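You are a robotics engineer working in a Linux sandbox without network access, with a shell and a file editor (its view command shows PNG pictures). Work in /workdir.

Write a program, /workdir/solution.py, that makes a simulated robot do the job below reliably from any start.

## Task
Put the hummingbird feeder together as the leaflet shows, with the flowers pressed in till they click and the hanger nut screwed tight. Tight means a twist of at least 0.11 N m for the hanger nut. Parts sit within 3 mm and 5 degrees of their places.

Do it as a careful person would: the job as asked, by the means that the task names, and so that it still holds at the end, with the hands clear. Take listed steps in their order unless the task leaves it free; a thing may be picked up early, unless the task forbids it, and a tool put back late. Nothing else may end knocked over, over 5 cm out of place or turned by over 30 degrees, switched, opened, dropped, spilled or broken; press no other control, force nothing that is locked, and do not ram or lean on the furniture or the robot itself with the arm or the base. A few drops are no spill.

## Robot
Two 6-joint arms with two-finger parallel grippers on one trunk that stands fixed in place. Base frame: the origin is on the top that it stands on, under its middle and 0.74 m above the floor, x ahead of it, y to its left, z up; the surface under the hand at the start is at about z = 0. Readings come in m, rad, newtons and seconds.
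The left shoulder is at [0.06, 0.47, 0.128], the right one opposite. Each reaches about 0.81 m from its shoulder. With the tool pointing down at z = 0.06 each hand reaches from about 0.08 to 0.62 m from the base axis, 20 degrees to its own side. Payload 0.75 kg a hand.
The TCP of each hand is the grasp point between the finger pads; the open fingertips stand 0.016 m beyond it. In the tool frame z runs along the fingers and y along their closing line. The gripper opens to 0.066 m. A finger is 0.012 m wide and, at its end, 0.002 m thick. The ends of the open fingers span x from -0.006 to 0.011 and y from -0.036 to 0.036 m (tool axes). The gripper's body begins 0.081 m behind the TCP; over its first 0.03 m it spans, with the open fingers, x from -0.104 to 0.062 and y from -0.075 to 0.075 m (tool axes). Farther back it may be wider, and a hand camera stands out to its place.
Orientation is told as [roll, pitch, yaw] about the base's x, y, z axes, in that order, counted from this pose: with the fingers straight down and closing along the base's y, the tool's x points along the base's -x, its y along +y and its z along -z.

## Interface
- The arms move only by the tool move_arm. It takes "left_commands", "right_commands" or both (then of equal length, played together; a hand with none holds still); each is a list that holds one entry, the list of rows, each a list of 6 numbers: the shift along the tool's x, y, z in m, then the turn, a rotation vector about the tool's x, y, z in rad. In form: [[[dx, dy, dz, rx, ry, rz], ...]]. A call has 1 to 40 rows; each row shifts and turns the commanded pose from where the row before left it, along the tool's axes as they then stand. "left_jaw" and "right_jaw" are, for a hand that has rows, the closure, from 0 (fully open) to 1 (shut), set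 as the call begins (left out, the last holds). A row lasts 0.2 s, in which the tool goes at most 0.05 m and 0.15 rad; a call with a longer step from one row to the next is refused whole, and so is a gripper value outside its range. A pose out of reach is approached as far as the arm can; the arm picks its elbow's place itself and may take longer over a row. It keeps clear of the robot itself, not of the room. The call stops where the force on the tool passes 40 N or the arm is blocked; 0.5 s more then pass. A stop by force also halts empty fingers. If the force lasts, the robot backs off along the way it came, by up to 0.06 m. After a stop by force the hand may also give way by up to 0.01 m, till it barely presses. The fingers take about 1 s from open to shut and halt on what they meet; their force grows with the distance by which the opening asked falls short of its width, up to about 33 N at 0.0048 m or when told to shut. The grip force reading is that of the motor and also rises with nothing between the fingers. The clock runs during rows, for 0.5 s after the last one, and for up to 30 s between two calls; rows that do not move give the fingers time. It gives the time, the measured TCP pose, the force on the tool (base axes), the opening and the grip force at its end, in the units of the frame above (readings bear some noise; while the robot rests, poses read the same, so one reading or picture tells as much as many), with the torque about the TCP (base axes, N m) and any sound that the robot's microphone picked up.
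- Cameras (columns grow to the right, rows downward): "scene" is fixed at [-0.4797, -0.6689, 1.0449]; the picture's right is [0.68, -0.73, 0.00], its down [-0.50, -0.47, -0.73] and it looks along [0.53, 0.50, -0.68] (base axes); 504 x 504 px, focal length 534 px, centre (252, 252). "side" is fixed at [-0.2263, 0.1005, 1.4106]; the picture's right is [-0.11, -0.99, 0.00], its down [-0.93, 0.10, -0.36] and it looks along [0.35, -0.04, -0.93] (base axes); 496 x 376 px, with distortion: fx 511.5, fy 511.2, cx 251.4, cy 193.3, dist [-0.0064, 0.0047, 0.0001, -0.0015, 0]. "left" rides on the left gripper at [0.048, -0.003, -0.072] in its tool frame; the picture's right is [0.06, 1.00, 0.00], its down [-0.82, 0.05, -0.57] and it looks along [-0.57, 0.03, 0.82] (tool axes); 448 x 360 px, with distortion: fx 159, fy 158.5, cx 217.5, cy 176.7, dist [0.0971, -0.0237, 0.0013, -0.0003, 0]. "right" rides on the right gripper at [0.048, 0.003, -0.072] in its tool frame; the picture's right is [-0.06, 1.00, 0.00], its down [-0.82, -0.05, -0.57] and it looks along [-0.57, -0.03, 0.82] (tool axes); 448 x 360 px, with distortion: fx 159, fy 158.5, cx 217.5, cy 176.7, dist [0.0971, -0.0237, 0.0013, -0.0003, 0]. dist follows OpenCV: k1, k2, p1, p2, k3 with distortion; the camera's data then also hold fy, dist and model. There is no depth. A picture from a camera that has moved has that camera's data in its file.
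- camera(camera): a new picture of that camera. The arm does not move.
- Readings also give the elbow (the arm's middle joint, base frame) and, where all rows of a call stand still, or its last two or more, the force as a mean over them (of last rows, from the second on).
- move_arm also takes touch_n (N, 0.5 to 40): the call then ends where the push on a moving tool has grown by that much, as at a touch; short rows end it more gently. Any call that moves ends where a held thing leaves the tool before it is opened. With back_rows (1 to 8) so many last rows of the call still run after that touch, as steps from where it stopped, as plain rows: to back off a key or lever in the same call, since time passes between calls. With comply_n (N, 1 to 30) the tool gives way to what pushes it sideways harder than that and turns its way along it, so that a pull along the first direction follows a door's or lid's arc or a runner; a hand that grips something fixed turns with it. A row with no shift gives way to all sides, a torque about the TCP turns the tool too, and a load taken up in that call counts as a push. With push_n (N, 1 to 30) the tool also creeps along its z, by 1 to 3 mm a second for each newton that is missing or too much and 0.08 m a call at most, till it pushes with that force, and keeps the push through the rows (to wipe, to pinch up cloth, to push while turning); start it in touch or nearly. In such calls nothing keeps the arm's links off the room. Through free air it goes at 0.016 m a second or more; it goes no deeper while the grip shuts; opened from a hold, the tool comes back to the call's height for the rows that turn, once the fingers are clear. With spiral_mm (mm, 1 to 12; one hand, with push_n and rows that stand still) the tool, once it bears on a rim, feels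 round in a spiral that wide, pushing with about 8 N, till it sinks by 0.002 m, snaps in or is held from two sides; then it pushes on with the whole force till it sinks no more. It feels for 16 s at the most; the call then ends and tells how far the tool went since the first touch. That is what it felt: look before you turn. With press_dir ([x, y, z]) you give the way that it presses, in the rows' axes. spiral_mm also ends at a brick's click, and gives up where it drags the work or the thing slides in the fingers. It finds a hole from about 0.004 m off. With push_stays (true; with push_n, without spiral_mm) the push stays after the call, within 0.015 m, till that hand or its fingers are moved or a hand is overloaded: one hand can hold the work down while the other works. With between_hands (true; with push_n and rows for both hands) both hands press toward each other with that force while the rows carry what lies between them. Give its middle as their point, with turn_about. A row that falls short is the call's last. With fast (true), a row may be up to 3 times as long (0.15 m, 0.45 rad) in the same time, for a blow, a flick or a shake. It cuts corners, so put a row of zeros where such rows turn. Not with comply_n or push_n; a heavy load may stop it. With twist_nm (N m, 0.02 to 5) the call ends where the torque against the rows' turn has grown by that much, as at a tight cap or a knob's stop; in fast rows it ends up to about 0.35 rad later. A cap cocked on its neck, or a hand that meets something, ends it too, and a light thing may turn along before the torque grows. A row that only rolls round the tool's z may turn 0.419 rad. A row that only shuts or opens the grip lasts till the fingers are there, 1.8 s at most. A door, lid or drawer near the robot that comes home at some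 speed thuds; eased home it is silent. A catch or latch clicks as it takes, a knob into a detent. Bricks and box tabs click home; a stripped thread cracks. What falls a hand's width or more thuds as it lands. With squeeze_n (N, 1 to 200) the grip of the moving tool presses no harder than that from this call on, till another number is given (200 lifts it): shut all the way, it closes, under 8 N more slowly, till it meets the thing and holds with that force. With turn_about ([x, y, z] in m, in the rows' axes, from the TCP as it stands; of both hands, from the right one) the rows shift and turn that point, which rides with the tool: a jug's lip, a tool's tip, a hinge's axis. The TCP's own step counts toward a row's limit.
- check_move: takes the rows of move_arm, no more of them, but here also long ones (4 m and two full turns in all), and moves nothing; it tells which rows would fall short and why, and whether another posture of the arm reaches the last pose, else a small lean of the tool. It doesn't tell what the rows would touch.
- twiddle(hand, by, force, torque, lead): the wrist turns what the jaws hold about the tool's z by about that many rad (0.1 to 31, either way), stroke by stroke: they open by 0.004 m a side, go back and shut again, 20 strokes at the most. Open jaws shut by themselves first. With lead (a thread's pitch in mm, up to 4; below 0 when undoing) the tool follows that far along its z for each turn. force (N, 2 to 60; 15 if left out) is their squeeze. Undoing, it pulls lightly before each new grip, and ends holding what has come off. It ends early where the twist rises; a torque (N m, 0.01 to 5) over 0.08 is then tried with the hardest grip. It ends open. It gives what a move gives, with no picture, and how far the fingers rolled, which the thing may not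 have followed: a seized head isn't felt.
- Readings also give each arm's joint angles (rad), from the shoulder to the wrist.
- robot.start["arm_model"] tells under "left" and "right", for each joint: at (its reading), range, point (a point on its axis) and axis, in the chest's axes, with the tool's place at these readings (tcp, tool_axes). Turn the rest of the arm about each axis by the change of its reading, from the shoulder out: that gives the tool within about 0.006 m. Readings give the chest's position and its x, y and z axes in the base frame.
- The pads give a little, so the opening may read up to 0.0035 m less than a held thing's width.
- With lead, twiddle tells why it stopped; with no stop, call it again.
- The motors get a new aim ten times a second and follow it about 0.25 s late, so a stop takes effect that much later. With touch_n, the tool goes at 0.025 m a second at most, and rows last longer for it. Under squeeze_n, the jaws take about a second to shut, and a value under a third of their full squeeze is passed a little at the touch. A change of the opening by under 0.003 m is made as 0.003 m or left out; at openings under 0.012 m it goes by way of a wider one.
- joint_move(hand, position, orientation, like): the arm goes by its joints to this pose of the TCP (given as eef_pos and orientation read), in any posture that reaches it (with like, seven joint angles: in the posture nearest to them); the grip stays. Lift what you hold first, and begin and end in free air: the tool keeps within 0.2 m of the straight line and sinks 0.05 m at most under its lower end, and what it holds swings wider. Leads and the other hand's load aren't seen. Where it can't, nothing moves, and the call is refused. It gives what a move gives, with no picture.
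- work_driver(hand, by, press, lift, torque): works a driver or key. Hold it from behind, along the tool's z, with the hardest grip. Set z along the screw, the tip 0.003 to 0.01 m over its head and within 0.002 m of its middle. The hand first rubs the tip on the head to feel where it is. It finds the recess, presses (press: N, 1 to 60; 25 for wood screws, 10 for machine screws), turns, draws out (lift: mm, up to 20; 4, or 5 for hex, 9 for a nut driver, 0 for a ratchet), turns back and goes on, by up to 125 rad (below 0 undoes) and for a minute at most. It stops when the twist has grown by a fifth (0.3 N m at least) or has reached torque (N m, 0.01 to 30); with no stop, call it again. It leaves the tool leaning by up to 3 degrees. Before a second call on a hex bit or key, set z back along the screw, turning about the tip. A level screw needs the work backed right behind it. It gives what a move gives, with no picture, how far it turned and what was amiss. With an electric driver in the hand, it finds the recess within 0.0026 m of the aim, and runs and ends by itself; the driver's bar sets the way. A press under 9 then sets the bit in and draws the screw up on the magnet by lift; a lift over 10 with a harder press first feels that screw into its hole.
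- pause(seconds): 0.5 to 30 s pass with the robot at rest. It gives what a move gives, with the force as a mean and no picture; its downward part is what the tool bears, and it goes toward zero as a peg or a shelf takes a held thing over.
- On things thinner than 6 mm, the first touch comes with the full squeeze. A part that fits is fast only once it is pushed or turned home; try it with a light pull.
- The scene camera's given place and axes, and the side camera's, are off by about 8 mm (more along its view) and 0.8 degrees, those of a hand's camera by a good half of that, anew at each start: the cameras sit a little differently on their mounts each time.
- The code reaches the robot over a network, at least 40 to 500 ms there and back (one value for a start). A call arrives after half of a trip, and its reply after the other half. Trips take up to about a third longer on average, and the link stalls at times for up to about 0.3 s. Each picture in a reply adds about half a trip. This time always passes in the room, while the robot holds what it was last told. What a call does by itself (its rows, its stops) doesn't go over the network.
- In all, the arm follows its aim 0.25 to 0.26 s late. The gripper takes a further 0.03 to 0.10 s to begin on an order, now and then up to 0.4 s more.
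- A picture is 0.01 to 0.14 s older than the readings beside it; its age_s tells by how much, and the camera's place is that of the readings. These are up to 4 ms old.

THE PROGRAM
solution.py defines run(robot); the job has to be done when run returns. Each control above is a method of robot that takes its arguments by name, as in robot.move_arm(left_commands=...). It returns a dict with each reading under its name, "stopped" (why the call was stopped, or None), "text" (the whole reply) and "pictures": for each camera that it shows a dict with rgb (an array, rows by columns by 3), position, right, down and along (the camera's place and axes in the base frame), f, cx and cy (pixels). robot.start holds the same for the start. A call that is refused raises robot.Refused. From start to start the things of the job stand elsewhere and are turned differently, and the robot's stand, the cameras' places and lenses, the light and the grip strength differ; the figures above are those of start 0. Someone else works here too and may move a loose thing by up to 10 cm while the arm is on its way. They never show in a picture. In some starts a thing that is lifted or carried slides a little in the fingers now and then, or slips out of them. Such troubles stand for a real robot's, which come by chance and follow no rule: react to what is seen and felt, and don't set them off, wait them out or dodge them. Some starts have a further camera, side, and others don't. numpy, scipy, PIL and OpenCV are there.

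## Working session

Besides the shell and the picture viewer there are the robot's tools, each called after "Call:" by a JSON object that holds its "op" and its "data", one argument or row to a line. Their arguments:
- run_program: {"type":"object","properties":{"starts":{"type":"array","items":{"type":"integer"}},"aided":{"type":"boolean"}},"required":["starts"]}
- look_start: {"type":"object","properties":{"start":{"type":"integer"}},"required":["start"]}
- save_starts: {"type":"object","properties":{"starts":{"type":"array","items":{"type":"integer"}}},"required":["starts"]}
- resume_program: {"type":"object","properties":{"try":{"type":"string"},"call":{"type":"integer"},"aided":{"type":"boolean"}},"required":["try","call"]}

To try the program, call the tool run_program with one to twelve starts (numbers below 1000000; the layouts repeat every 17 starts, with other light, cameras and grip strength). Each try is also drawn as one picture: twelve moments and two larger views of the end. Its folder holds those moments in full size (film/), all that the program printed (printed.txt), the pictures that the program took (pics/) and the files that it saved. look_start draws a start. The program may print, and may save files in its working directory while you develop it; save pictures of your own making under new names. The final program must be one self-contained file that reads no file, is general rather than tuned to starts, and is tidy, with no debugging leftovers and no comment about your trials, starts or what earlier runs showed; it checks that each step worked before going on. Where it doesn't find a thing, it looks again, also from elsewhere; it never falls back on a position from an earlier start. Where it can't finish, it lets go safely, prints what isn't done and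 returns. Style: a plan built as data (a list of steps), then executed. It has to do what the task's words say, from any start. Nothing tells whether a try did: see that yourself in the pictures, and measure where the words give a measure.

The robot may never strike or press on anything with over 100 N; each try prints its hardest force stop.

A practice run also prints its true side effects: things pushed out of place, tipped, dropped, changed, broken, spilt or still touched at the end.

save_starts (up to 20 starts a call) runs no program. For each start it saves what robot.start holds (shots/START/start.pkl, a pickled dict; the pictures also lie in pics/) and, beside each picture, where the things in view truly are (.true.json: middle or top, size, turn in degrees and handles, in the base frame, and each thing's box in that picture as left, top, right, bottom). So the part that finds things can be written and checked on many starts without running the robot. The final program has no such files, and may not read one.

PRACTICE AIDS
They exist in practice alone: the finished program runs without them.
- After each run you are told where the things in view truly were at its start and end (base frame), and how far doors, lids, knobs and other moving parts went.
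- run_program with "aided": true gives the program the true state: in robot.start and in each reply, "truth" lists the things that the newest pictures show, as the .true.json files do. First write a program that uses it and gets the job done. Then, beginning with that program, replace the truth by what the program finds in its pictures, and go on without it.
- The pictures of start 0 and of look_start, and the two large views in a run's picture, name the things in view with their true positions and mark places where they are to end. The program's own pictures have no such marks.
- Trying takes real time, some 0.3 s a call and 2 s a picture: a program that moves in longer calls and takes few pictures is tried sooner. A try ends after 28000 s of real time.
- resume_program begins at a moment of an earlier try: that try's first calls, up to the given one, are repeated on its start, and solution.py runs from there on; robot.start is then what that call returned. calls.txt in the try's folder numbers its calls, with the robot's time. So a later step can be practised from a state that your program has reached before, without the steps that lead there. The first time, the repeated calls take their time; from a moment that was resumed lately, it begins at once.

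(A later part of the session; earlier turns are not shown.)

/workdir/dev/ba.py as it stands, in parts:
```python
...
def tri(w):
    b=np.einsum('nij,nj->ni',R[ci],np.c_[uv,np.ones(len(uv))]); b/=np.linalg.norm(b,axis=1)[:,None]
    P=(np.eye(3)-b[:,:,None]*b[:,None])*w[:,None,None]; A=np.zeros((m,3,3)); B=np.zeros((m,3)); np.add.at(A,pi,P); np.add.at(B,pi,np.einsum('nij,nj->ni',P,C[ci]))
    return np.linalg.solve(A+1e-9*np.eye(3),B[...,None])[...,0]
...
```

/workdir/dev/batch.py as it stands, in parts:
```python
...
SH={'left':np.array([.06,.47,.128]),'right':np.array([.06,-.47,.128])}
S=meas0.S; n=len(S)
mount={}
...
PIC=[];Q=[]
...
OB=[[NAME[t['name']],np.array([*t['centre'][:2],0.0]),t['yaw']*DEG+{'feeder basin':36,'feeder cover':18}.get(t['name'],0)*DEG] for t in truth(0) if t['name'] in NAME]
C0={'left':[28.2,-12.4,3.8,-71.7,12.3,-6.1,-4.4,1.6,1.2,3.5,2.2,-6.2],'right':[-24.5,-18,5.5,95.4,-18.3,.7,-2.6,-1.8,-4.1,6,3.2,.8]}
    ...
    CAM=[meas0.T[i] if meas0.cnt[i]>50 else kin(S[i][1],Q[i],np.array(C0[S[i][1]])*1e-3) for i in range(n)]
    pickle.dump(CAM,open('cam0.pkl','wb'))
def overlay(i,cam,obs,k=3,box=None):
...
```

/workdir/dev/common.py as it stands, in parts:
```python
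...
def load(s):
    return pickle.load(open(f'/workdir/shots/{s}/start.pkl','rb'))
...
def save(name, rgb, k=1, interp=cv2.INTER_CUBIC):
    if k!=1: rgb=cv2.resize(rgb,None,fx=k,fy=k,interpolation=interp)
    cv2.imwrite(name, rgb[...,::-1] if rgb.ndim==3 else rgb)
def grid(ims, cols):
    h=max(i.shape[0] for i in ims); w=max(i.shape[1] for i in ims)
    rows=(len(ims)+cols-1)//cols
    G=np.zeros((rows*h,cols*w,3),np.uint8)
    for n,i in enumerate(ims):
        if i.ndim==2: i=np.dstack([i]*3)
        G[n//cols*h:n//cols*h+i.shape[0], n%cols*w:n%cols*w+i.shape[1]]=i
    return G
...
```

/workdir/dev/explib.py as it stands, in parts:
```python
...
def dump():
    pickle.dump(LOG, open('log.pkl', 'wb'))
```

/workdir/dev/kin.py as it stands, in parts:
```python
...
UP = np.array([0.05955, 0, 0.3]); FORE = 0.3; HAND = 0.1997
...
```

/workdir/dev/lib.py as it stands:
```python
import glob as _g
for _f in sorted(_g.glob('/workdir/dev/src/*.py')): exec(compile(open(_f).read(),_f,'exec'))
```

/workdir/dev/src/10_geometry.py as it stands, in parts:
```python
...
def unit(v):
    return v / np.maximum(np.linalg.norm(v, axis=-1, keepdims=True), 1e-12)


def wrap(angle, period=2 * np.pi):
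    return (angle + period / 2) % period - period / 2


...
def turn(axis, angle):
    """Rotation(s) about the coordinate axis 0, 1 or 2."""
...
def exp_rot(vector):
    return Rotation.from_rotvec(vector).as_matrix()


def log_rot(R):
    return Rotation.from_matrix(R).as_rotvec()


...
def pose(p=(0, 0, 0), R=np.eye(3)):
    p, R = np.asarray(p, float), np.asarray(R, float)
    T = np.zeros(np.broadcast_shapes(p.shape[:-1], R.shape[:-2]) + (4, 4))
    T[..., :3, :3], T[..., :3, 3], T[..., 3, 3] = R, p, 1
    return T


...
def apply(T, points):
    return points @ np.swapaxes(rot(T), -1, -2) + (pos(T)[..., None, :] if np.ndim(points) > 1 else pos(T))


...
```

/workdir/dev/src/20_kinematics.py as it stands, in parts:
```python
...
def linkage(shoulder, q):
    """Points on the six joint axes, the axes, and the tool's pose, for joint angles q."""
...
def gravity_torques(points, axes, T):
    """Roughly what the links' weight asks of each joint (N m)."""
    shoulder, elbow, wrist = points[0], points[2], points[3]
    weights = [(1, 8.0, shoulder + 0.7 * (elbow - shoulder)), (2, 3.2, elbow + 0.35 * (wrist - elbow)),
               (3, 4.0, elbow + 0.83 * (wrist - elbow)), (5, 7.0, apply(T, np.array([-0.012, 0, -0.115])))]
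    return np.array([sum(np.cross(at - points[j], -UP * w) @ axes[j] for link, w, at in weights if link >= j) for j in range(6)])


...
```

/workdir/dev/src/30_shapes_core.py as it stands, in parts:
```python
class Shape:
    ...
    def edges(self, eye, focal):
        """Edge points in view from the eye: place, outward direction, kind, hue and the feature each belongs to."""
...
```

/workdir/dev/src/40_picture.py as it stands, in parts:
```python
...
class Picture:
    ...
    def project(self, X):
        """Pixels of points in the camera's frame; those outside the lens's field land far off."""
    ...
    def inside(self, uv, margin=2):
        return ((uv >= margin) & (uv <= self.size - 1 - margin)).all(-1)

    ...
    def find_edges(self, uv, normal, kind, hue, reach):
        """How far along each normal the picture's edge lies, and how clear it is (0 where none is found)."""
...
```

```bash
cd /workdir; ls start0/pics shots/0/pics runs/004_start0 | head -60; python3 -c "
import json
d=json.load(open('shots/11/pics/000_side.true.json'))
for t in d['things']: print(t)
print([k for k in d])
"; cat solution.py | head -50; cat dev/meas0.py dev/kfit.py
```

```text
runs/004_start0:
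calls.txt
film
film.png
log.pkl
pics
printed.txt
solution.py

shots/0/pics:
000_left.json
000_left.png
000_left.true.json
000_right.json
000_right.png
000_right.true.json
000_scene.json
000_scene.png
000_scene.true.json
000_side.json
000_side.png
000_side.true.json

start0/pics:
000_left.json
000_left.png
000_right.json
000_right.png
000_scene.json
000_scene.png
000_side.json
000_side.png
{'name': 'feeder basin', 'centre': [0.38, 0.022, 0.097], 'size': [0.185, 0.186, 0.195], 'yaw': -97.0, 'tilt': 0, 'foot_top_z': [0.0, 0.195], 'box': [223, 135, 282, 193]}
{'name': 'feeder cover', 'centre': [0.17, 0.227, 0.014], 'size': [0.138, 0.138, 0.027], 'yaw': -75.0, 'tilt': 0, 'foot_top_z': [0.0, 0.027], 'box': [139, 180, 187, 226]}
{'name': 'nectar tube', 'centre': [0.37, 0.271, 0.043], 'size': [0.05, 0.05, 0.085], 'yaw': 50.0, 'tilt': 0, 'foot_top_z': [0.0, 0.085], 'box': [168, 133, 185, 148]}
{'name': 'tube stopper', 'centre': [0.328, 0.41, 0.009], 'size': [0.054, 0.054, 0.017], 'yaw': 77.0, 'tilt': 0, 'foot_top_z': [0.0, 0.017], 'box': [123, 132, 140, 144]}
{'name': 'rain shade', 'centre': [0.562, -0.252, 0.021], 'size': [0.15, 0.15, 0.041], 'yaw': 12.0, 'tilt': 0, 'foot_top_z': [0.0, 0.041], 'box': [334, 122, 383, 169]}
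{'name': 'ant moat', 'centre': [0.364, -0.324, 0.011], 'size': [0.044, 0.044, 0.022], 'yaw': -164.0, 'tilt': 0, 'foot_top_z': [0.0, 0.022], 'box': [353, 203, 370, 219]}
{'name': 'feeding flower', 'centre': [0.225, 0.063, 0.013], 'size': [0.027, 0.026, 0.025], 'yaw': -82.0, 'tilt': 0, 'foot_top_z': [0.0, 0.025], 'box': [217, 201, 226, 210]}
{'name': 'feeding flower', 'centre': [0.349, -0.201, 0.013], 'size': [0.027, 0.026, 0.025], 'yaw': -49.0, 'tilt': 0, 'foot_top_z': [0.0, 0.025]}
{'name': 'feeding flower', 'centre': [0.187, -0.171, 0.013], 'size': [0.027, 0.026, 0.025], 'yaw': 50.0, 'tilt': 0, 'foot_top_z': [0.0, 0.025], 'box': [287, 243, 297, 252]}
{'name': 'feeding flower', 'centre': [0.307, -0.451, 0.013], 'size': [0.027, 0.026, 0.025], 'yaw': -21.0, 'tilt': 0, 'foot_top_z': [0.0, 0.025], 'box': [394, 240, 404, 250]}
{'name': 'feeding flower', 'centre': [0.17, -0.269, 0.009], 'size': [0.027, 0.026, 0.025], 'yaw': -9.0, 'tilt': 59, 'foot_top_z': [-0.012, 0.03], 'box': [316, 263, 325, 273]}
{'name': 'hanger nut', 'centre': [0.067, -0.282, 0.014], 'size': [0.028, 0.028, 0.037], 'yaw': -93.0, 'tilt': 90, 'foot_top_z': [0.0, 0.028], 'box': [307, 297, 322, 308]}
{'name': 'flower rack', 'centre': [0.253, -0.206, 0.011], 'size': [0.226, 0.056, 0.022], 'yaw': -89.0, 'tilt': 0, 'foot_top_z': [0.0, 0.022], 'box': [271, 208, 341, 253]}
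{'name': 'leaflet', 'centre': [0.624, 0.231, 0.133], 'size': [0.42, 0.193, 0.265], 'yaw': -86.0, 'tilt': 0, 'foot_top_z': [0.0, 0.265], 'box': [148, -2, 299, 121]}
['time_s', 'things']
import numpy as np, pickle, time, cv2
from scipy.spatial.transform import Rotation as Rot
R0 = np.diag([-1.0, 1.0, -1.0])
def rpy(r, p, y): return Rot.from_euler('xyz', [r, p, y]).as_matrix() @ R0
def to_rpy(R): return Rot.from_matrix(R @ R0).as_euler('xyz')
def rv(v): return Rot.from_rotvec(v).as_matrix()
def lg(R): return Rot.from_matrix(R).as_rotvec()
LOG = []
class Arm:
    def __init__(s, robot, hand):
        s.robot, s.hand = robot, hand
        s.take(robot.start); s.cp, s.cR = s.p.copy(), s.R.copy()
    def take(s, r):
        s.r = r
        s.p = np.array(r[s.hand + '_eef_pos']); s.R = rpy(*r[s.hand + '_orientation'])
    def rows(s, p, R, step=0.04, turn=0.13, p0=None, R0_=None):
        p0 = s.cp if p0 is None else p0; Ra = s.cR if R0_ is None else R0_
        w = lg(Ra.T @ R); n = int(max(1, np.ceil(np.linalg.norm(p - p0) / step), np.ceil(np.linalg.norm(w) / turn)))
        return [list(map(float, np.r_[(Ra @ rv(w * i / n)).T @ (p - p0) / n, w / n])) for i in range(n)]
    def send(s, rows, jaw=None, tag='', **kw):
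        a = {s.hand + '_commands': [rows]}
        if jaw is not None: a[s.hand + '_jaw'] = jaw
        r = s.robot.move_arm(**a, **kw); s.take(r); LOG.append((tag, s.hand, a, kw, r)); return r
    def go(s, p, R, jaw=None, step=0.04, turn=0.13, tag='', **kw):
        p = np.array(p, float)
        rows = s.rows(p, R, step, turn)
        for i in range(0, len(rows), 40): r = s.send(rows[i:i + 40], jaw, tag, **kw)
        s.cp, s.cR = p, R
        print(tag, s.hand, 't', r['time'], 'err mm', np.round((s.p - p) * 1e3, 1), 'deg', np.round(np.degrees(lg(s.R @ R.T)), 1), 'F', r[s.hand + '_force'], 'w', r[s.hand + '_grip_width'], r['stopped'], list(r.get('pictures', {})))
        return r
    def shot(s, tag='', cam=None):
        r = s.robot.camera(camera=cam or s.hand); LOG.append((tag, s.hand, 'camera', {}, r)); return r
def dump():
    pickle.dump(LOG, open('log.pkl', 'wb'))
SH = {'left': np.array([0.06, 0.47, 0.128]), 'right': np.array([0.06, -0.47, 0.128])}
RT = np.array([[0, 0, 1.0], [0, 1, 0], [-1, 0, 0]])
def Rx(a): c, s = np.cos(a), np.sin(a); return np.array([[1, 0, 0], [0, c, -s], [0, s, c]])
def Ry(a): c, s = np.cos(a), np.sin(a); return np.array([[c, 0, s], [0, 1, 0], [-s, 0, c]])
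def Rz(a): c, s = np.cos(a), np.sin(a); return np.array([[c, -s, 0], [s, c, 0], [0, 0, 1]])
UP = np.array([0.05955, 0, 0.3]); FORE = 0.3; HAND = 0.1997
def fk(h, a):
    A = Rz(a[0]); e = SH[h] + A @ Ry(a[1]) @ UP
    F = A @ Ry(a[1] + a[2] - np.pi / 2); w = e + F[:, 0] * FORE
    R = F @ Rx(a[3]) @ Ry(a[4]) @ Rx(a[5]) @ RT
    return w + R[:, 2] * HAND, R
def canon(h, q):
    s = 1 if h == 'right' else -1
    return np.array([s * q[0], q[1], q[3], s * q[4], q[5], s * q[6]])
def ik(h, p, R, like=None):
    w = p - R[:, 2] * HAND - SH[h]; a0 = np.arctan2(w[1], w[0]); r = np.hypot(w[0], w[1]); d = np.linalg.norm(w)
from common import *
from scipy.spatial.transform import Rotation
exec(open('src/10_geometry.py').read())
S,R,C,X,cnt,H=pickle.load(open('ba0.pkl','rb'))
g=[-0.0011,0.0299,-0.0028,-0.0118,0.0013,0.0113,0.0097]; W=exp_rot(g[:3])
T=[pose(W@C[i]*(1+g[6])+g[3:6],W@R[i]) for i in range(len(S))]
def proj(i,P):
    K,D=Kd(S[i][2]); return cv2.projectPoints(apply(inv(T[i]),P),np.zeros(3),np.zeros(3),K,D)[0][:,0]
def ortho(i,c,z,half=0.11,n=440):
    g=np.linspace(-half,half,n); P=np.stack(np.broadcast_arrays(c[0]+g[None],c[1]-g[:,None],z+0*g[None]),-1).reshape(-1,3)
    u=proj(i,P).reshape(n,n,2).astype(np.float32); return cv2.remap(S[i][2]['rgb'],u[...,0],u[...,1],cv2.INTER_CUBIC)
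if __name__=='__main__':
    ims=[]
    for c,half,idx,zs in (([0.361,0.019],0.11,[i for i in range(27,103) if cnt[i]>80],(0.008,0.014,0.02,0.03)),([0.384,0.259],0.11,[8,9,10,11,12,13]+[i for i in range(31,67) if cnt[i]>80],(0.008,0.012,0.016,0.027))):
        for z in zs:
            st=np.array([ortho(i,c,z,half) for i in idx]).astype(float)
            red=(st[...,0]-st[...,1])/(st.sum(-1)+20); ok=st.max(-1)>45
            im=(np.clip((red-0.12)/0.2,0,1)*ok).sum(0)/(ok.sum(0)+.1)
            ims.append((im*255).astype(np.uint8))
    save('g1.png',grid(ims,4))
from common import *
from explib import rpy, rv, lg
exec(open('kin.py').read())
from scipy.optimize import least_squares
import sys
S,R,C,X,cnt,H=pickle.load(open(sys.argv[1],'rb'))
D=[]
for i,s in enumerate(S):
    h=s[1]; r=s[3]; p=np.array(r[h+'_eef_pos']); Rt=rpy(*r[h+'_orientation'])
    D.append((h,Rt.T@(s[2]['position']-p),Rt.T@camR(s[2]),canon(h,r[h+'_joint angles'])))
mount={}
for h in SH:
    t=np.array([d[1] for d in D if d[0]==h]); Q=Rot.from_matrix([d[2] for d in D if d[0]==h])
    mount[h]=(np.median(t,0),Q.mean().as_matrix()); print(h,mount[h][0],np.median(np.abs(t-mount[h][0]),0),np.median(np.abs((Q*Q.mean().inv()).as_rotvec()),0))
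Q=[]
for i,s in enumerate(S):
    h=s[1]; Rt=camR(s[2])@mount[h][1].T; p=s[2]['position']-Rt@mount[h][0]
    q=ik(h,p,Rt,D[i][3]); Q.append(D[i][3] if q is None or D[i][3][2]<0.35 else q)
def chain(h,a):
    A=Rz(a[0]); e=SH[h]+A@Ry(a[1])@UP; F=A@Ry(a[1]+a[2]-np.pi/2); w=e+F[:,0]*FORE
    G=F@Rx(a[3]); Rt=G@Ry(a[4])@Rx(a[5])@RT
    return np.array([SH[h],SH[h],e,w,w,w]),np.array([[0,0,1],A[:,1],A[:,1],F[:,0],G[:,1],Rt[:,2]]),Rt
def grav(h,a):
    P,Z,Rt=chain(h,a); M=[(1,0.8,SH[h]+(P[2]-SH[h])*0.7),(2,0.32,P[2]+(P[3]-P[2])*0.35),(3,0.41,P[2]+(P[3]-P[2])*0.83),(4,0.115,P[3]+Rt[:,2]*0.047),(5,0.6,P[3]+Rt[:,2]*0.09-Rt[:,0]*0.015)]
    return np.array([sum(np.cross(c-P[j],[0,0,-9.81*m])@Z[j] for k,m,c in M if k>=j) for j in range(6)])
G=np.array([grav(s[1],q) for s,q in zip(S,Q)])
use=[i for i in range(len(S)) if cnt[i]>50]
def model(x,i,on):
    h=S[i][1]; o=7+(0 if h=='left' else 60); y=x[o:o+60]*on; a=Q[i]
    b=a+y[:6]+y[12:18]*G[i]+y[24:30]*np.tanh(G[i]/0.05)+y[30:36]*a+y[36:42]*np.sin(a)+y[42:48]*np.cos(a)+y[48:54]*np.sin(2*a)+y[54:60]*np.cos(2*a)
    p,Rt=fk(h,b); B=rv(y[18:21]); p=SH[h]+B@(p-SH[h])+y[21:24]; Rt=B@Rt
    return p+Rt@(mount[h][0]+y[6:9]),Rt@rv(y[9:12])@mount[h][1]
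def res(x,on):
    out=[]; W=rv(x[:3])
    for i in use:
        p,Rc=model(x,i,on); out.append(np.r_[(p-(W@C[i]*(1+x[6])+x[3:6]))*1e3,lg(Rc@(W@R[i]).T)*300])
    return np.r_[np.ravel(out),x*5]
names=['off','mount','grav','base','sign','gain','sin','cos','sin2','cos2']
for sel in ([0,1],[0,1,2],[0,1,2,3],[0,1,2,4],[0,1,2,5],[0,1,2,6,7],[0,1,2,3,4,5]):
    on=np.repeat([k in sel for k in range(10)],6)
    f=least_squares(res,np.zeros(127),args=(on,),loss='soft_l1',max_nfev=15); r=f.fun[:-127].reshape(-1,6)
    print([names[k] for k in sel],'rms',np.sqrt((r**2).mean(0)),'gauge',f.x[:7])
    for o in (7,67):
        for k in sel: print('   ',names[k],np.round(f.x[o+6*k:o+6*k+6]*1e3,1))
```

View /workdir/start0/pics/000_scene.png

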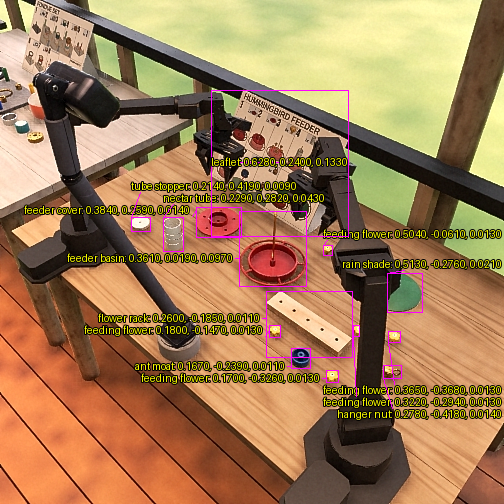

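View /workdir/dev/g1.png

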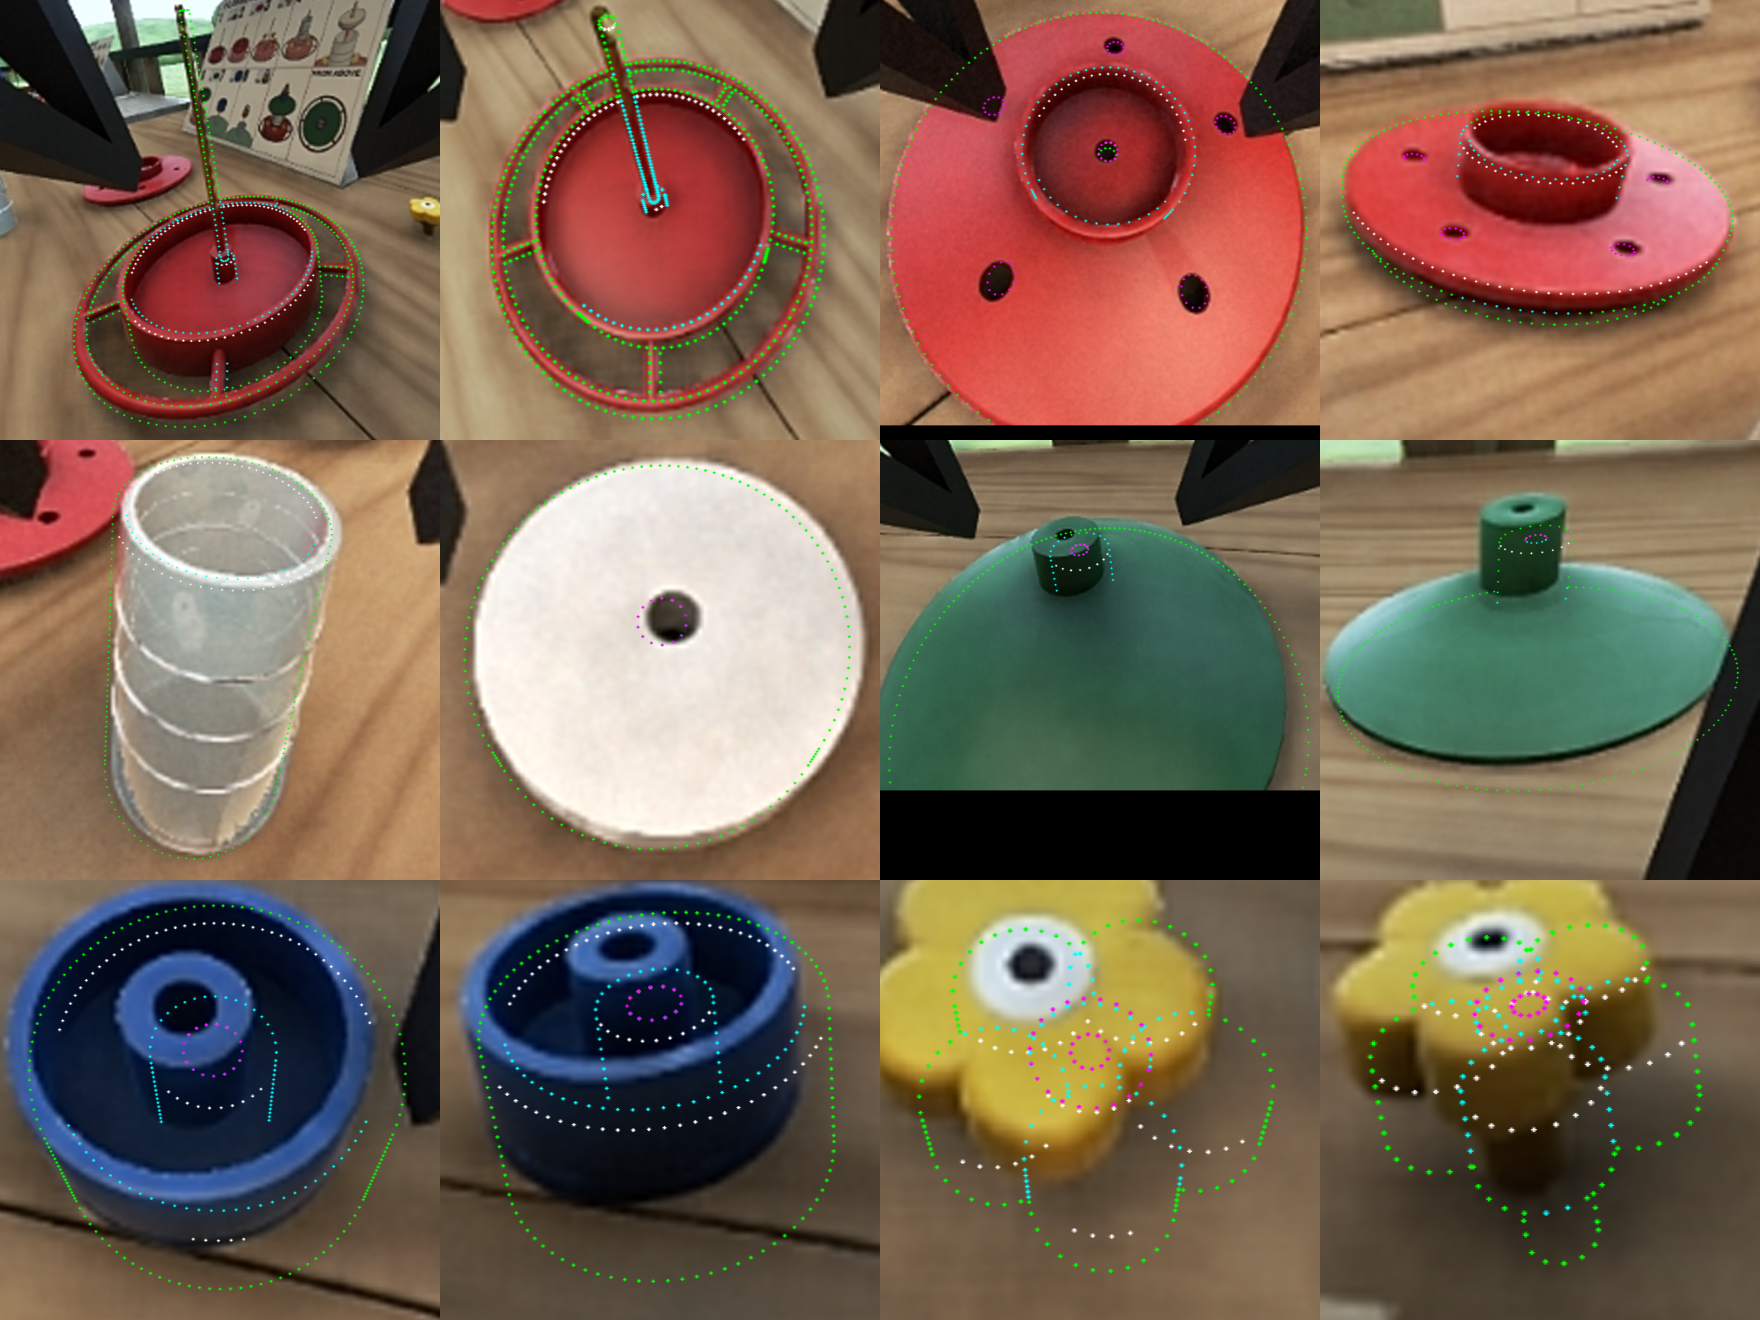

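```bash
cd /workdir/dev; cat > bfit.py <<'EOF'
from batch import *
import time
def measure(P,T,shape,reach):
    X,side,kind,hue,f=shape.edges(pos(inv(T)),159); C=apply(T,X); uv=P.project(C)
    ok=P.inside(uv,3)&(C[:,2]>0.02)
    if ok.sum()<8: return None
    X,side,kind,hue,f,C,uv=[a[ok] for a in (X,side,kind,hue,f,C,uv)]
    D=np.stack([(P.project(C+e*1e-5)-uv)/1e-5 for e in np.eye(3)],-1)
    s=side@rot(T).T; tan=np.einsum('nij,nj->ni',D,np.cross(s,unit(C))); nrm=unit(tan[:,::-1]*[1,-1]); nrm*=np.sign((np.einsum('nij,nj->ni',D,s)*nrm).sum(1))[:,None]
    hue=np.where(hue==0,shape.colour,hue)
    off,w=P.find_edges(uv,nrm,kind,hue,reach)
    g=np.einsum('ni,nij->nj',nrm,D)
    return dict(X=X,side=side,kind=kind,f=f,C=C,uv=uv,g=g,off=off,w=w,nrm=nrm,hue=hue)
def skew(v): return np.array([[0,-v[2],v[1]],[v[2],0,-v[0]],[-v[1],v[0],0]])
def adj(T): R=rot(T); return np.block([[R,skew(pos(T))@R],[0*R,R]])
NA=36
def kin2(h,q,c):
    G=gravity_torques(*linkage(SH[h],q))
    pts,ax,T=linkage(SH[h],q+c[:6]+c[18:24]*G+c[24:30]*np.tanh(G/0.05)+c[30:36]*(q-[0,0,1.5,0,1.5,0]))
    B=pose(SH[h]+c[12:15],exp_rot(c[15:18]))@pose(-SH[h])
    return B@T@pose(c[6:9],exp_rot(c[9:12]))@mount[h]
def dT(A,B): D=inv(A)@B; return np.r_[pos(D),log_rot(rot(D))]
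def run(CAM,ARM,sig,reaches,dims=True,play=(0.0006,0.003),verbose=True):
    keys={}
    for it,reach in enumerate(reaches):
        rowsH=[]; 
        N=6*n+2*NA+3*len(OB); H=np.zeros((N+400,N+400)); b=np.zeros(N+400); keys={}; stat={}
        for i in range(n):
            h=S[i][1]; ci=np.arange(6*i,6*i+6); ai=6*n+NA*(h=='right')+np.arange(NA)
            K=kin2(h,Q[i],ARM[h]); r=dT(CAM[i],K); J=np.stack([dT(K,kin2(h,Q[i],ARM[h]+e*1e-5))/1e-5 for e in np.eye(NA)],1)
            w=1/np.repeat(play,3); w=w/np.sqrt(1+((r*w)**2).sum()/36); A=np.c_[np.eye(6),-J]*w[:,None]; ix=np.r_[ci,ai]; H[np.ix_(ix,ix)]+=A.T@A; b[ix]+=A.T@(r*w)
            for j,(name,p,yaw) in enumerate(OB):
                T=inv(CAM[i])@pose(p,turn(2,yaw)); sh=SHAPES[name]
                if pos(T)[2]<0.02 or np.linalg.norm(pos(T))>0.45 or not P_in(i,T): continue
                m=measure(PIC[i],T,sh,reach)
                if m is None: continue
                free=PIC[i].free(m['uv']); 
                if (m['w']>0.3).sum()<0.45*free.sum() or free.sum()<10: continue
                g,C,X=m['g'],m['C'],m['X']; gl=g@rot(T); gw=g@rot(CAM[i]).T
                cols=[-g,-np.cross(C,g),gw[:,:2],np.cross(X,gl)[:,2:]]; ix=list(ci)+list(6*n+2*NA+3*j+np.arange(3)); res=m['off'].copy()
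                for f in np.unique(m['f']):
                    sel=m['f']==f
                    if f<100: out=unit(np.c_[X[:,:2]-sh.centre[f],0*X[:,0]]); d={'r':out,'z':UP+0*X}
                    elif f<200: d={'r':m['side']}
                    elif f<300: mk=sh.marks[f-200]; out=unit(np.c_[X[:,:2]-mk[:2],0*X[:,0]]); d={'r':out,'z':UP+0*X,'R':unit(np.r_[mk[:2],0])+0*X}
                    else: d={'r':m['side'],'z':UP+0*X}
                    ff=f
                    if name=='cover' and 200<=f<205: ff=200
                    if f>=300: ff=300
                    if name=='flower' and f%100<20 and f<200: ff=f//100*100+f%4; d['R']=unit(np.r_[sh.centre[f%100],0])+0*X
                    for k,v in d.items():
                        key=(name,int(ff),k); keys.setdefault(key,len(keys)); c=(gl*v).sum(1)*sel; cols.append(c[:,None]); ix.append(N+keys[key]); res-=c*DIM.get(key,0)
                        if k=='r': stat.setdefault(key,[]).append(m['w'][sel].mean())
                A=np.concatenate(cols,1); w=m['w']/(1+(res/(0.25*reach+0.1))**2)/(0.5**2)*min(1,60/len(res))
                ix=np.array(ix); np.add.at(H,np.ix_(ix,ix),A.T@(A*w[:,None])); np.add.at(b,ix,A.T@(w*res)); stat.setdefault(name,[]).append(np.median(np.abs(res[m['w']>0.3])))
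        for k,h in enumerate(SH):
            ai=6*n+NA*k+np.arange(NA); H[ai,ai]+=1/sig**2; b[ai]-=ARM[h]/sig**2
        for j,o in enumerate(OB):
            ix=6*n+2*NA+3*j+np.arange(3); H[ix,ix]+=[1/0.0003**2]*2+[10]; b[ix[:2]]+=(OB0[j][:2]-o[1][:2])/0.0003**2
        d=np.arange(N,N+400); H[d,d]+=1/(0.002 if dims else 1e-6)**2
        for key,k in keys.items():
            s=0.0002 if key in FIX else 0.002
            if key in FIX: H[N+k,N+k]+=1/s**2
            b[N+k]-=DIM.get(key,0)/s**2
        Cov=np.linalg.inv(H); x=Cov@b
        for i in range(n): CAM[i]=CAM[i]@pose(x[6*i:6*i+3],exp_rot(x[6*i+3:6*i+6]))
        for k,h in enumerate(SH): ARM[h]=ARM[h]+x[6*n+NA*k:][:NA]
        for j,o in enumerate(OB): y=x[6*n+2*NA+3*j:][:3]; o[1]=o[1]+[y[0],y[1],0]; o[2]+=y[2]
        for key,k in keys.items(): DIM[key]=DIM.get(key,0)+x[N+k]
        R=np.array([dT(kin2(S[i][1],Q[i],ARM[S[i][1]]),CAM[i]) for i in range(n)])
        print(it,reach,{k:(len(v),round(float(np.mean(v)),2)) for k,v in stat.items() if isinstance(k,str)},'kin rms',np.round(np.sqrt((R**2).mean(0))*1e3,2),flush=True)
    if verbose:
        sd=np.sqrt(np.diag(Cov))
        for k,h in enumerate(SH):
            for a,nm in enumerate(['off','mount','base','flex','sign','gain']):
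                if sig[6*a]>1e-5: print(h,nm,np.round(ARM[h][6*a:6*a+6]*1e3,1),'+-',np.round(sd[6*n+NA*k+6*a:][:6]*1e3,1))
        for key in sorted(k for k in keys if k[2]=='r'):
            sh=SHAPES[key[0]]; f=key[1]; base=sh.a[f] if f<100 else (sh.a[f-100]+sh.b[f-100])/2 if f<200 else sh.marks[f-200][[3,2]] if f<300 else sh.bars[0][[6,2]]
            if sd[N+keys[key]]<0.0012: print(key[:2],np.round(base*1e3,1),' '.join('%s %+.2f(%.2f)'%(k,DIM[key[:2]+(k,)]*1e3,sd[N+keys[key[:2]+(k,)]]*1e3) for k in 'rzR' if key[:2]+(k,) in keys),'w %.2f n %d'%(np.mean(stat[key]),len(stat[key])))
        for j,o in enumerate(OB): print(o[0],np.round((o[1]-OB0[j])*1e3,2)[:2],round(float(wrap(o[2]-Y0[j],FIFTH)/DEG),1),end='; ')
    return CAM,ARM
def P_in(i,T): return PIC[i].inside(PIC[i].project(pos(T)),-60)
OB0=[o[1].copy() for o in OB]; Y0=[o[2] for o in OB]; DIM={}; FIX=set()
if __name__=='__main__':
    CAM=pickle.load(open('cam0.pkl','rb')); ARM={h:np.r_[np.array(C0[h])*1e-3,np.zeros(24)] for h in SH}
    sig=np.r_[[.06]*6,[.005]*3,[.012]*3,[.003]*3,[.005]*3,[.003]*6,[1e-6]*12]
    t=time.time(); run(CAM,ARM,sig,[10,10,7,7,5,4],dims=False,verbose=False); run(CAM,ARM,sig,[4,3,3,2]); print(time.time()-t)
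    pickle.dump((CAM,ARM,OB),open('bfit.pkl','wb'))
    g=lambda i,j,k=6: overlay(i,CAM[i],[OB[j]],k,440)
    save('g1.png',grid([g(30,0,3),g(27,0,3),g(8,1,3),g(12,1),g(14,2),g(12,3),g(26,4,3),g(15,4),g(21,5),g(23,5),g(15,10),g(17,10)],4))
EOF
OMP_NUM_THREADS=2 python3 bfit.py
```

```text
0 10 {'basin': (67, 1.08), 'cover': (33, 0.77), 'flower': (93, 3.04), 'tube': (23, 1.35), 'stopper': (12, 1.07), 'shade': (23, 3.52), 'moat': (16, 2.26)} kin rms [0.66 1.03 1.25 6.07 2.76 2.83]
1 10 {'basin': (66, 0.77), 'cover': (33, 0.47), 'flower': (95, 2.59), 'tube': (23, 0.58), 'stopper': (12, 0.29), 'shade': (23, 1.78), 'moat': (16, 1.71)} kin rms [0.81 1.28 1.53 8.03 3.57 3.46]
2 7 {'basin': (66, 0.69), 'cover': (32, 0.46), 'flower': (90, 1.86), 'tube': (23, 0.42), 'stopper': (12, 0.3), 'shade': (23, 0.93), 'moat': (16, 1.27)} kin rms [0.77 1.4  1.5  8.93 3.8  3.49]
3 7 {'basin': (66, 0.68), 'cover': (33, 0.46), 'flower': (93, 1.66), 'tube': (23, 0.4), 'stopper': (12, 0.29), 'shade': (23, 0.61), 'moat': (16, 1.04)} kin rms [0.71 1.51 1.45 8.82 3.65 3.54]
4 5 {'basin': (66, 0.64), 'cover': (33, 0.43), 'flower': (90, 1.32), 'tube': (23, 0.38), 'stopper': (12, 0.28), 'shade': (23, 0.47), 'moat': (16, 0.79)} kin rms [0.64 1.52 1.37 8.39 3.53 3.57]
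5 4 {'basin': (66, 0.59), 'cover': (32, 0.41), 'flower': (88, 1.07), 'tube': (23, 0.35), 'stopper': (12, 0.26), 'shade': (23, 0.4), 'moat': (16, 0.69)} kin rms [0.59 1.5  1.31 8.13 3.52 3.77]
0 4 {'basin': (66, 0.57), 'cover': (33, 0.41), 'flower': (88, 0.99), 'tube': (23, 0.33), 'stopper': (12, 0.24), 'shade': (23, 0.37), 'moat': (16, 0.65)} kin rms [0.47 1.4  1.18 6.91 2.93 3.59]
1 3 {'basin': (66, 0.32), 'cover': (33, 0.24), 'flower': (87, 0.63), 'tube': (23, 0.28), 'stopper': (12, 0.16), 'shade': (23, 0.24), 'moat': (18, 0.37)} kin rms [0.37 1.28 1.09 5.57 1.92 2.67]
2 3 {'basin': (67, 0.31), 'cover': (33, 0.23), 'flower': (88, 0.56), 'tube': (23, 0.26), 'stopper': (12, 0.14), 'shade': (23, 0.22), 'moat': (18, 0.38)} kin rms [0.34 1.12 1.06 4.55 1.57 2.46]
3 2 {'basin': (67, 0.3), 'cover': (33, 0.22), 'flower': (87, 0.45), 'tube': (23, 0.25), 'stopper': (12, 0.13), 'shade': (23, 0.2), 'moat': (18, 0.33)} kin rms [0.32 1.09 0.96 4.32 1.3  2.24]
left off [ 23.3   1.4  -0.5 -70.4  13.  -13. ] +- [ 5.1  1.9  4.1  0.6  1.  11.8]
left mount [-3.7  1.6  2.6  3.1  1.5 -0.5] +- [ 0.2  0.1  0.4  0.6  0.6 11.8]
left base [ 0.6  2.4  0.7 -5.2 -2.6  0.2] +- [0.4 0.4 0.6 1.3 1.2 5. ]
left flex [ 0.   0.1 -0.8 -0.5 -0.7 -0.2] +- [3.  0.2 1.2 2.1 2.2 3. ]
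right off [-29.2  -5.7   0.8  93.1 -19.8   0. ] +- [ 5.1  2.2  2.9  0.6  0.9 11.8]
right mount [-2.  -2.4 -2.   5.2  2.   0. ] +- [ 0.2  0.2  0.4  0.6  0.7 11.8]
right base [-4.9 -4.6 -2.  11.2 -1.8 -0.2] +- [0.4 0.4 0.6 1.3 1.2 5. ]
right flex [ 0.   0.3 -0.4 -1.6 -1.9 -0.1] +- [3.  0.2 0.8 2.1 2.2 3. ]
('basin', 1) [66.  0.] r -0.33(0.13) z +2.30(0.38) w 0.76 n 66
('basin', 2) [66. 30.] r +1.63(0.07) z -1.67(0.30) w 0.80 n 67
('basin', 3) [62. 30.] r +1.83(0.06) z -1.95(0.30) w 0.77 n 67
('basin', 6) [ 6.5 24. ] r -1.11(0.20) z +0.35(0.41) w 0.77 n 64
('basin', 8) [93.  20.8] r -0.23(0.14) z -2.01(0.51) w 0.78 n 67
('basin', 9) [92.2 22.2] r +0.82(0.33) z -3.48(0.45) w 0.81 n 66
('basin', 12) [87.8 22.2] r +0.38(0.49) z -1.31(0.62) w 0.70 n 37
('basin', 13) [87.  20.8] r -0.52(0.15) z -2.45(0.56) w 0.73 n 64
('basin', 14) [87.  19.2] r -0.33(0.16) z -1.06(0.56) w 0.72 n 67
('basin', 15) [87.8 17.8] r -0.52(0.46) z -1.39(0.59) w 0.75 n 66
('basin', 18) [92.2 17.8] r -0.56(0.49) z -2.05(0.64) w 0.78 n 37
('basin', 19) [93.  19.2] r -0.01(0.14) z -0.97(0.55) w 0.80 n 63
('basin', 22) [  2.8 195. ] r -0.33(0.23) z -0.67(0.38) w 0.50 n 49
('basin', 101) [66. 15.] r +1.24(0.12) w 0.79 n 67
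('basin', 105) [ 6.5 14. ] r +1.21(0.11) w 0.84 n 64
('basin', 121) [  2.8 109.5] r +0.06(0.04) w 0.43 n 65
('basin', 300) [ 2.5 20. ] r +0.23(0.07) z -1.35(0.32) w 0.77 n 278
('cover', 0) [3.5 8. ] r +0.76(0.29) z +1.70(1.41) w 0.69 n 16
('cover', 3) [61.5  0. ] r +0.44(0.95) z +1.75(0.86) w 0.71 n 6
('cover', 5) [69.  8.] r -0.12(0.12) z +0.22(0.38) w 0.86 n 28
('cover', 6) [69. 14.] r -0.50(0.06) z -0.82(0.31) w 0.77 n 33
('cover', 8) [28.5 27. ] r -0.84(0.07) z -0.33(0.32) w 0.86 n 31
('cover', 9) [25.5 27. ] r +0.74(0.07) z +0.72(0.32) w 0.85 n 31
('cover', 11) [ 3.5 14. ] r +0.38(0.11) z -0.20(0.39) w 0.76 n 29
('cover', 105) [69. 11.] r -0.36(0.21) w 0.86 n 27
('cover', 107) [28.5 20.5] r -0.06(0.12) w 0.79 n 29
('cover', 200) [ 3.8 14. ] r +0.45(0.04) z -0.23(0.31) R +0.51(0.07) w 0.85 n 138
('cover', 205) [ 3.5 14. ] r +0.38(0.08) z -0.27(0.37) R +0.00(2.00) w 0.85 n 29
('flower', 1) [ 5.8 16. ] r -0.10(0.11) z +1.10(0.32) R -0.84(0.14) w 0.82 n 310
('flower', 2) [ 5.8 24. ] r -0.17(0.04) z +0.47(0.30) R -0.21(0.06) w 0.49 n 427
('flower', 21) [3.3 0. ] r +0.13(0.20) z +2.61(0.39) w 0.72 n 57
('flower', 24) [ 4.7 24.2] r +1.91(0.25) z -2.14(0.36) w 0.14 n 86
('flower', 101) [ 5.8 20. ] r -0.06(0.07) R -0.47(0.10) w 0.82 n 376
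('flower', 121) [3.3 8. ] r +0.14(0.10) w 0.70 n 38
('flower', 201) [ 4.7 25. ] r -2.97(0.23) z +0.05(0.48) R +0.00(2.00) w 0.07 n 86
('moat', 1) [22.  0.] r -0.97(0.12) z -0.78(0.47) w 0.72 n 17
('moat', 2) [22. 22.] r -0.30(0.06) z -2.09(0.33) w 0.85 n 18
('moat', 3) [19. 22.] r -0.04(0.05) z -2.53(0.33) w 0.66 n 17
('moat', 6) [ 7.5 22. ] r +0.36(0.07) z +0.30(0.35) w 0.84 n 15
('moat', 7) [ 3.5 22. ] r +0.16(0.08) z +0.28(0.37) w 0.81 n 15
('moat', 101) [22. 11.] r -0.38(0.06) w 0.89 n 17
('moat', 105) [ 7.5 12.5] r -0.22(0.08) w 0.72 n 15
('moat', 200) [ 3.5 22. ] r +0.16(0.06) z +0.43(0.36) R +0.00(2.00) w 0.87 n 15
('shade', 2) [75.  0.] r +0.23(0.12) z +2.22(0.33) w 0.78 n 21
('shade', 3) [75.   2.5] r +0.06(0.11) z +1.91(0.38) w 0.68 n 23
('shade', 5) [12. 41.] r +1.68(0.11) z +1.20(0.35) w 0.61 n 21
('shade', 6) [ 3.5 41. ] r +0.09(0.19) z +1.00(0.40) w 0.43 n 21
('shade', 102) [75.   1.2] r +0.03(0.35) w 1.00 n 1
('shade', 103) [43.5 12.8] r +1.83(0.35) w 0.68 n 7
('shade', 104) [12. 32.] r +1.33(0.09) w 0.79 n 22
('shade', 200) [ 3.5 41. ] r +0.11(0.09) z +1.30(0.37) R +0.00(2.00) w 0.75 n 21
('stopper', 0) [3.5 0. ] r +0.51(0.26) z +0.80(1.83) w 0.75 n 2
('stopper', 1) [21.5  0. ] r +0.52(1.19) z +3.63(1.12) w 0.69 n 2
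('stopper', 3) [27.  9.] r +0.02(0.09) z -0.84(0.47) w 0.79 n 11
('stopper', 4) [27. 17.] r +0.10(0.06) z +0.88(0.38) w 0.76 n 12
('stopper', 5) [ 3.5 17. ] r +0.02(0.14) z +0.37(0.55) w 0.31 n 9
('stopper', 103) [27. 13.] r +0.12(0.08) w 0.82 n 11
('stopper', 200) [ 3.5 17. ] r +0.13(0.05) z +0.87(0.42) R +0.00(2.00) w 0.86 n 9
('tube', 0) [22.  0.] r -0.17(0.22) z +2.33(0.93) w 0.77 n 11
('tube', 1) [25.  0.] r -0.58(0.12) z +1.70(0.51) w 0.69 n 21
('tube', 2) [25. 85.] r -0.07(0.04) z +1.31(0.32) w 0.85 n 22
('tube', 3) [22. 85.] r -0.01(0.04) z +1.30(0.33) w 0.84 n 22
('tube', 101) [25.  42.5] r +0.26(0.04) w 0.89 n 23
basin [-0.36  0.3 ] -0.0; cover [ 0.36 -0.13] 0.5; tube [-0.61 -0.47] 0.1; stopper [0.21 0.15] -0.3; shade [-0.27 -0.2 ] -1.3; moat [-0.23  0.1 ] 0.7; flower [0.32 0.09] -0.3; flower [0.12 0.14] -0.7; flower [ 0.07 -0.13] 0.2; flower [0.28 0.2 ] 1.3; flower [ 0.15 -0.02] -0.1; 32.34472060203552
```

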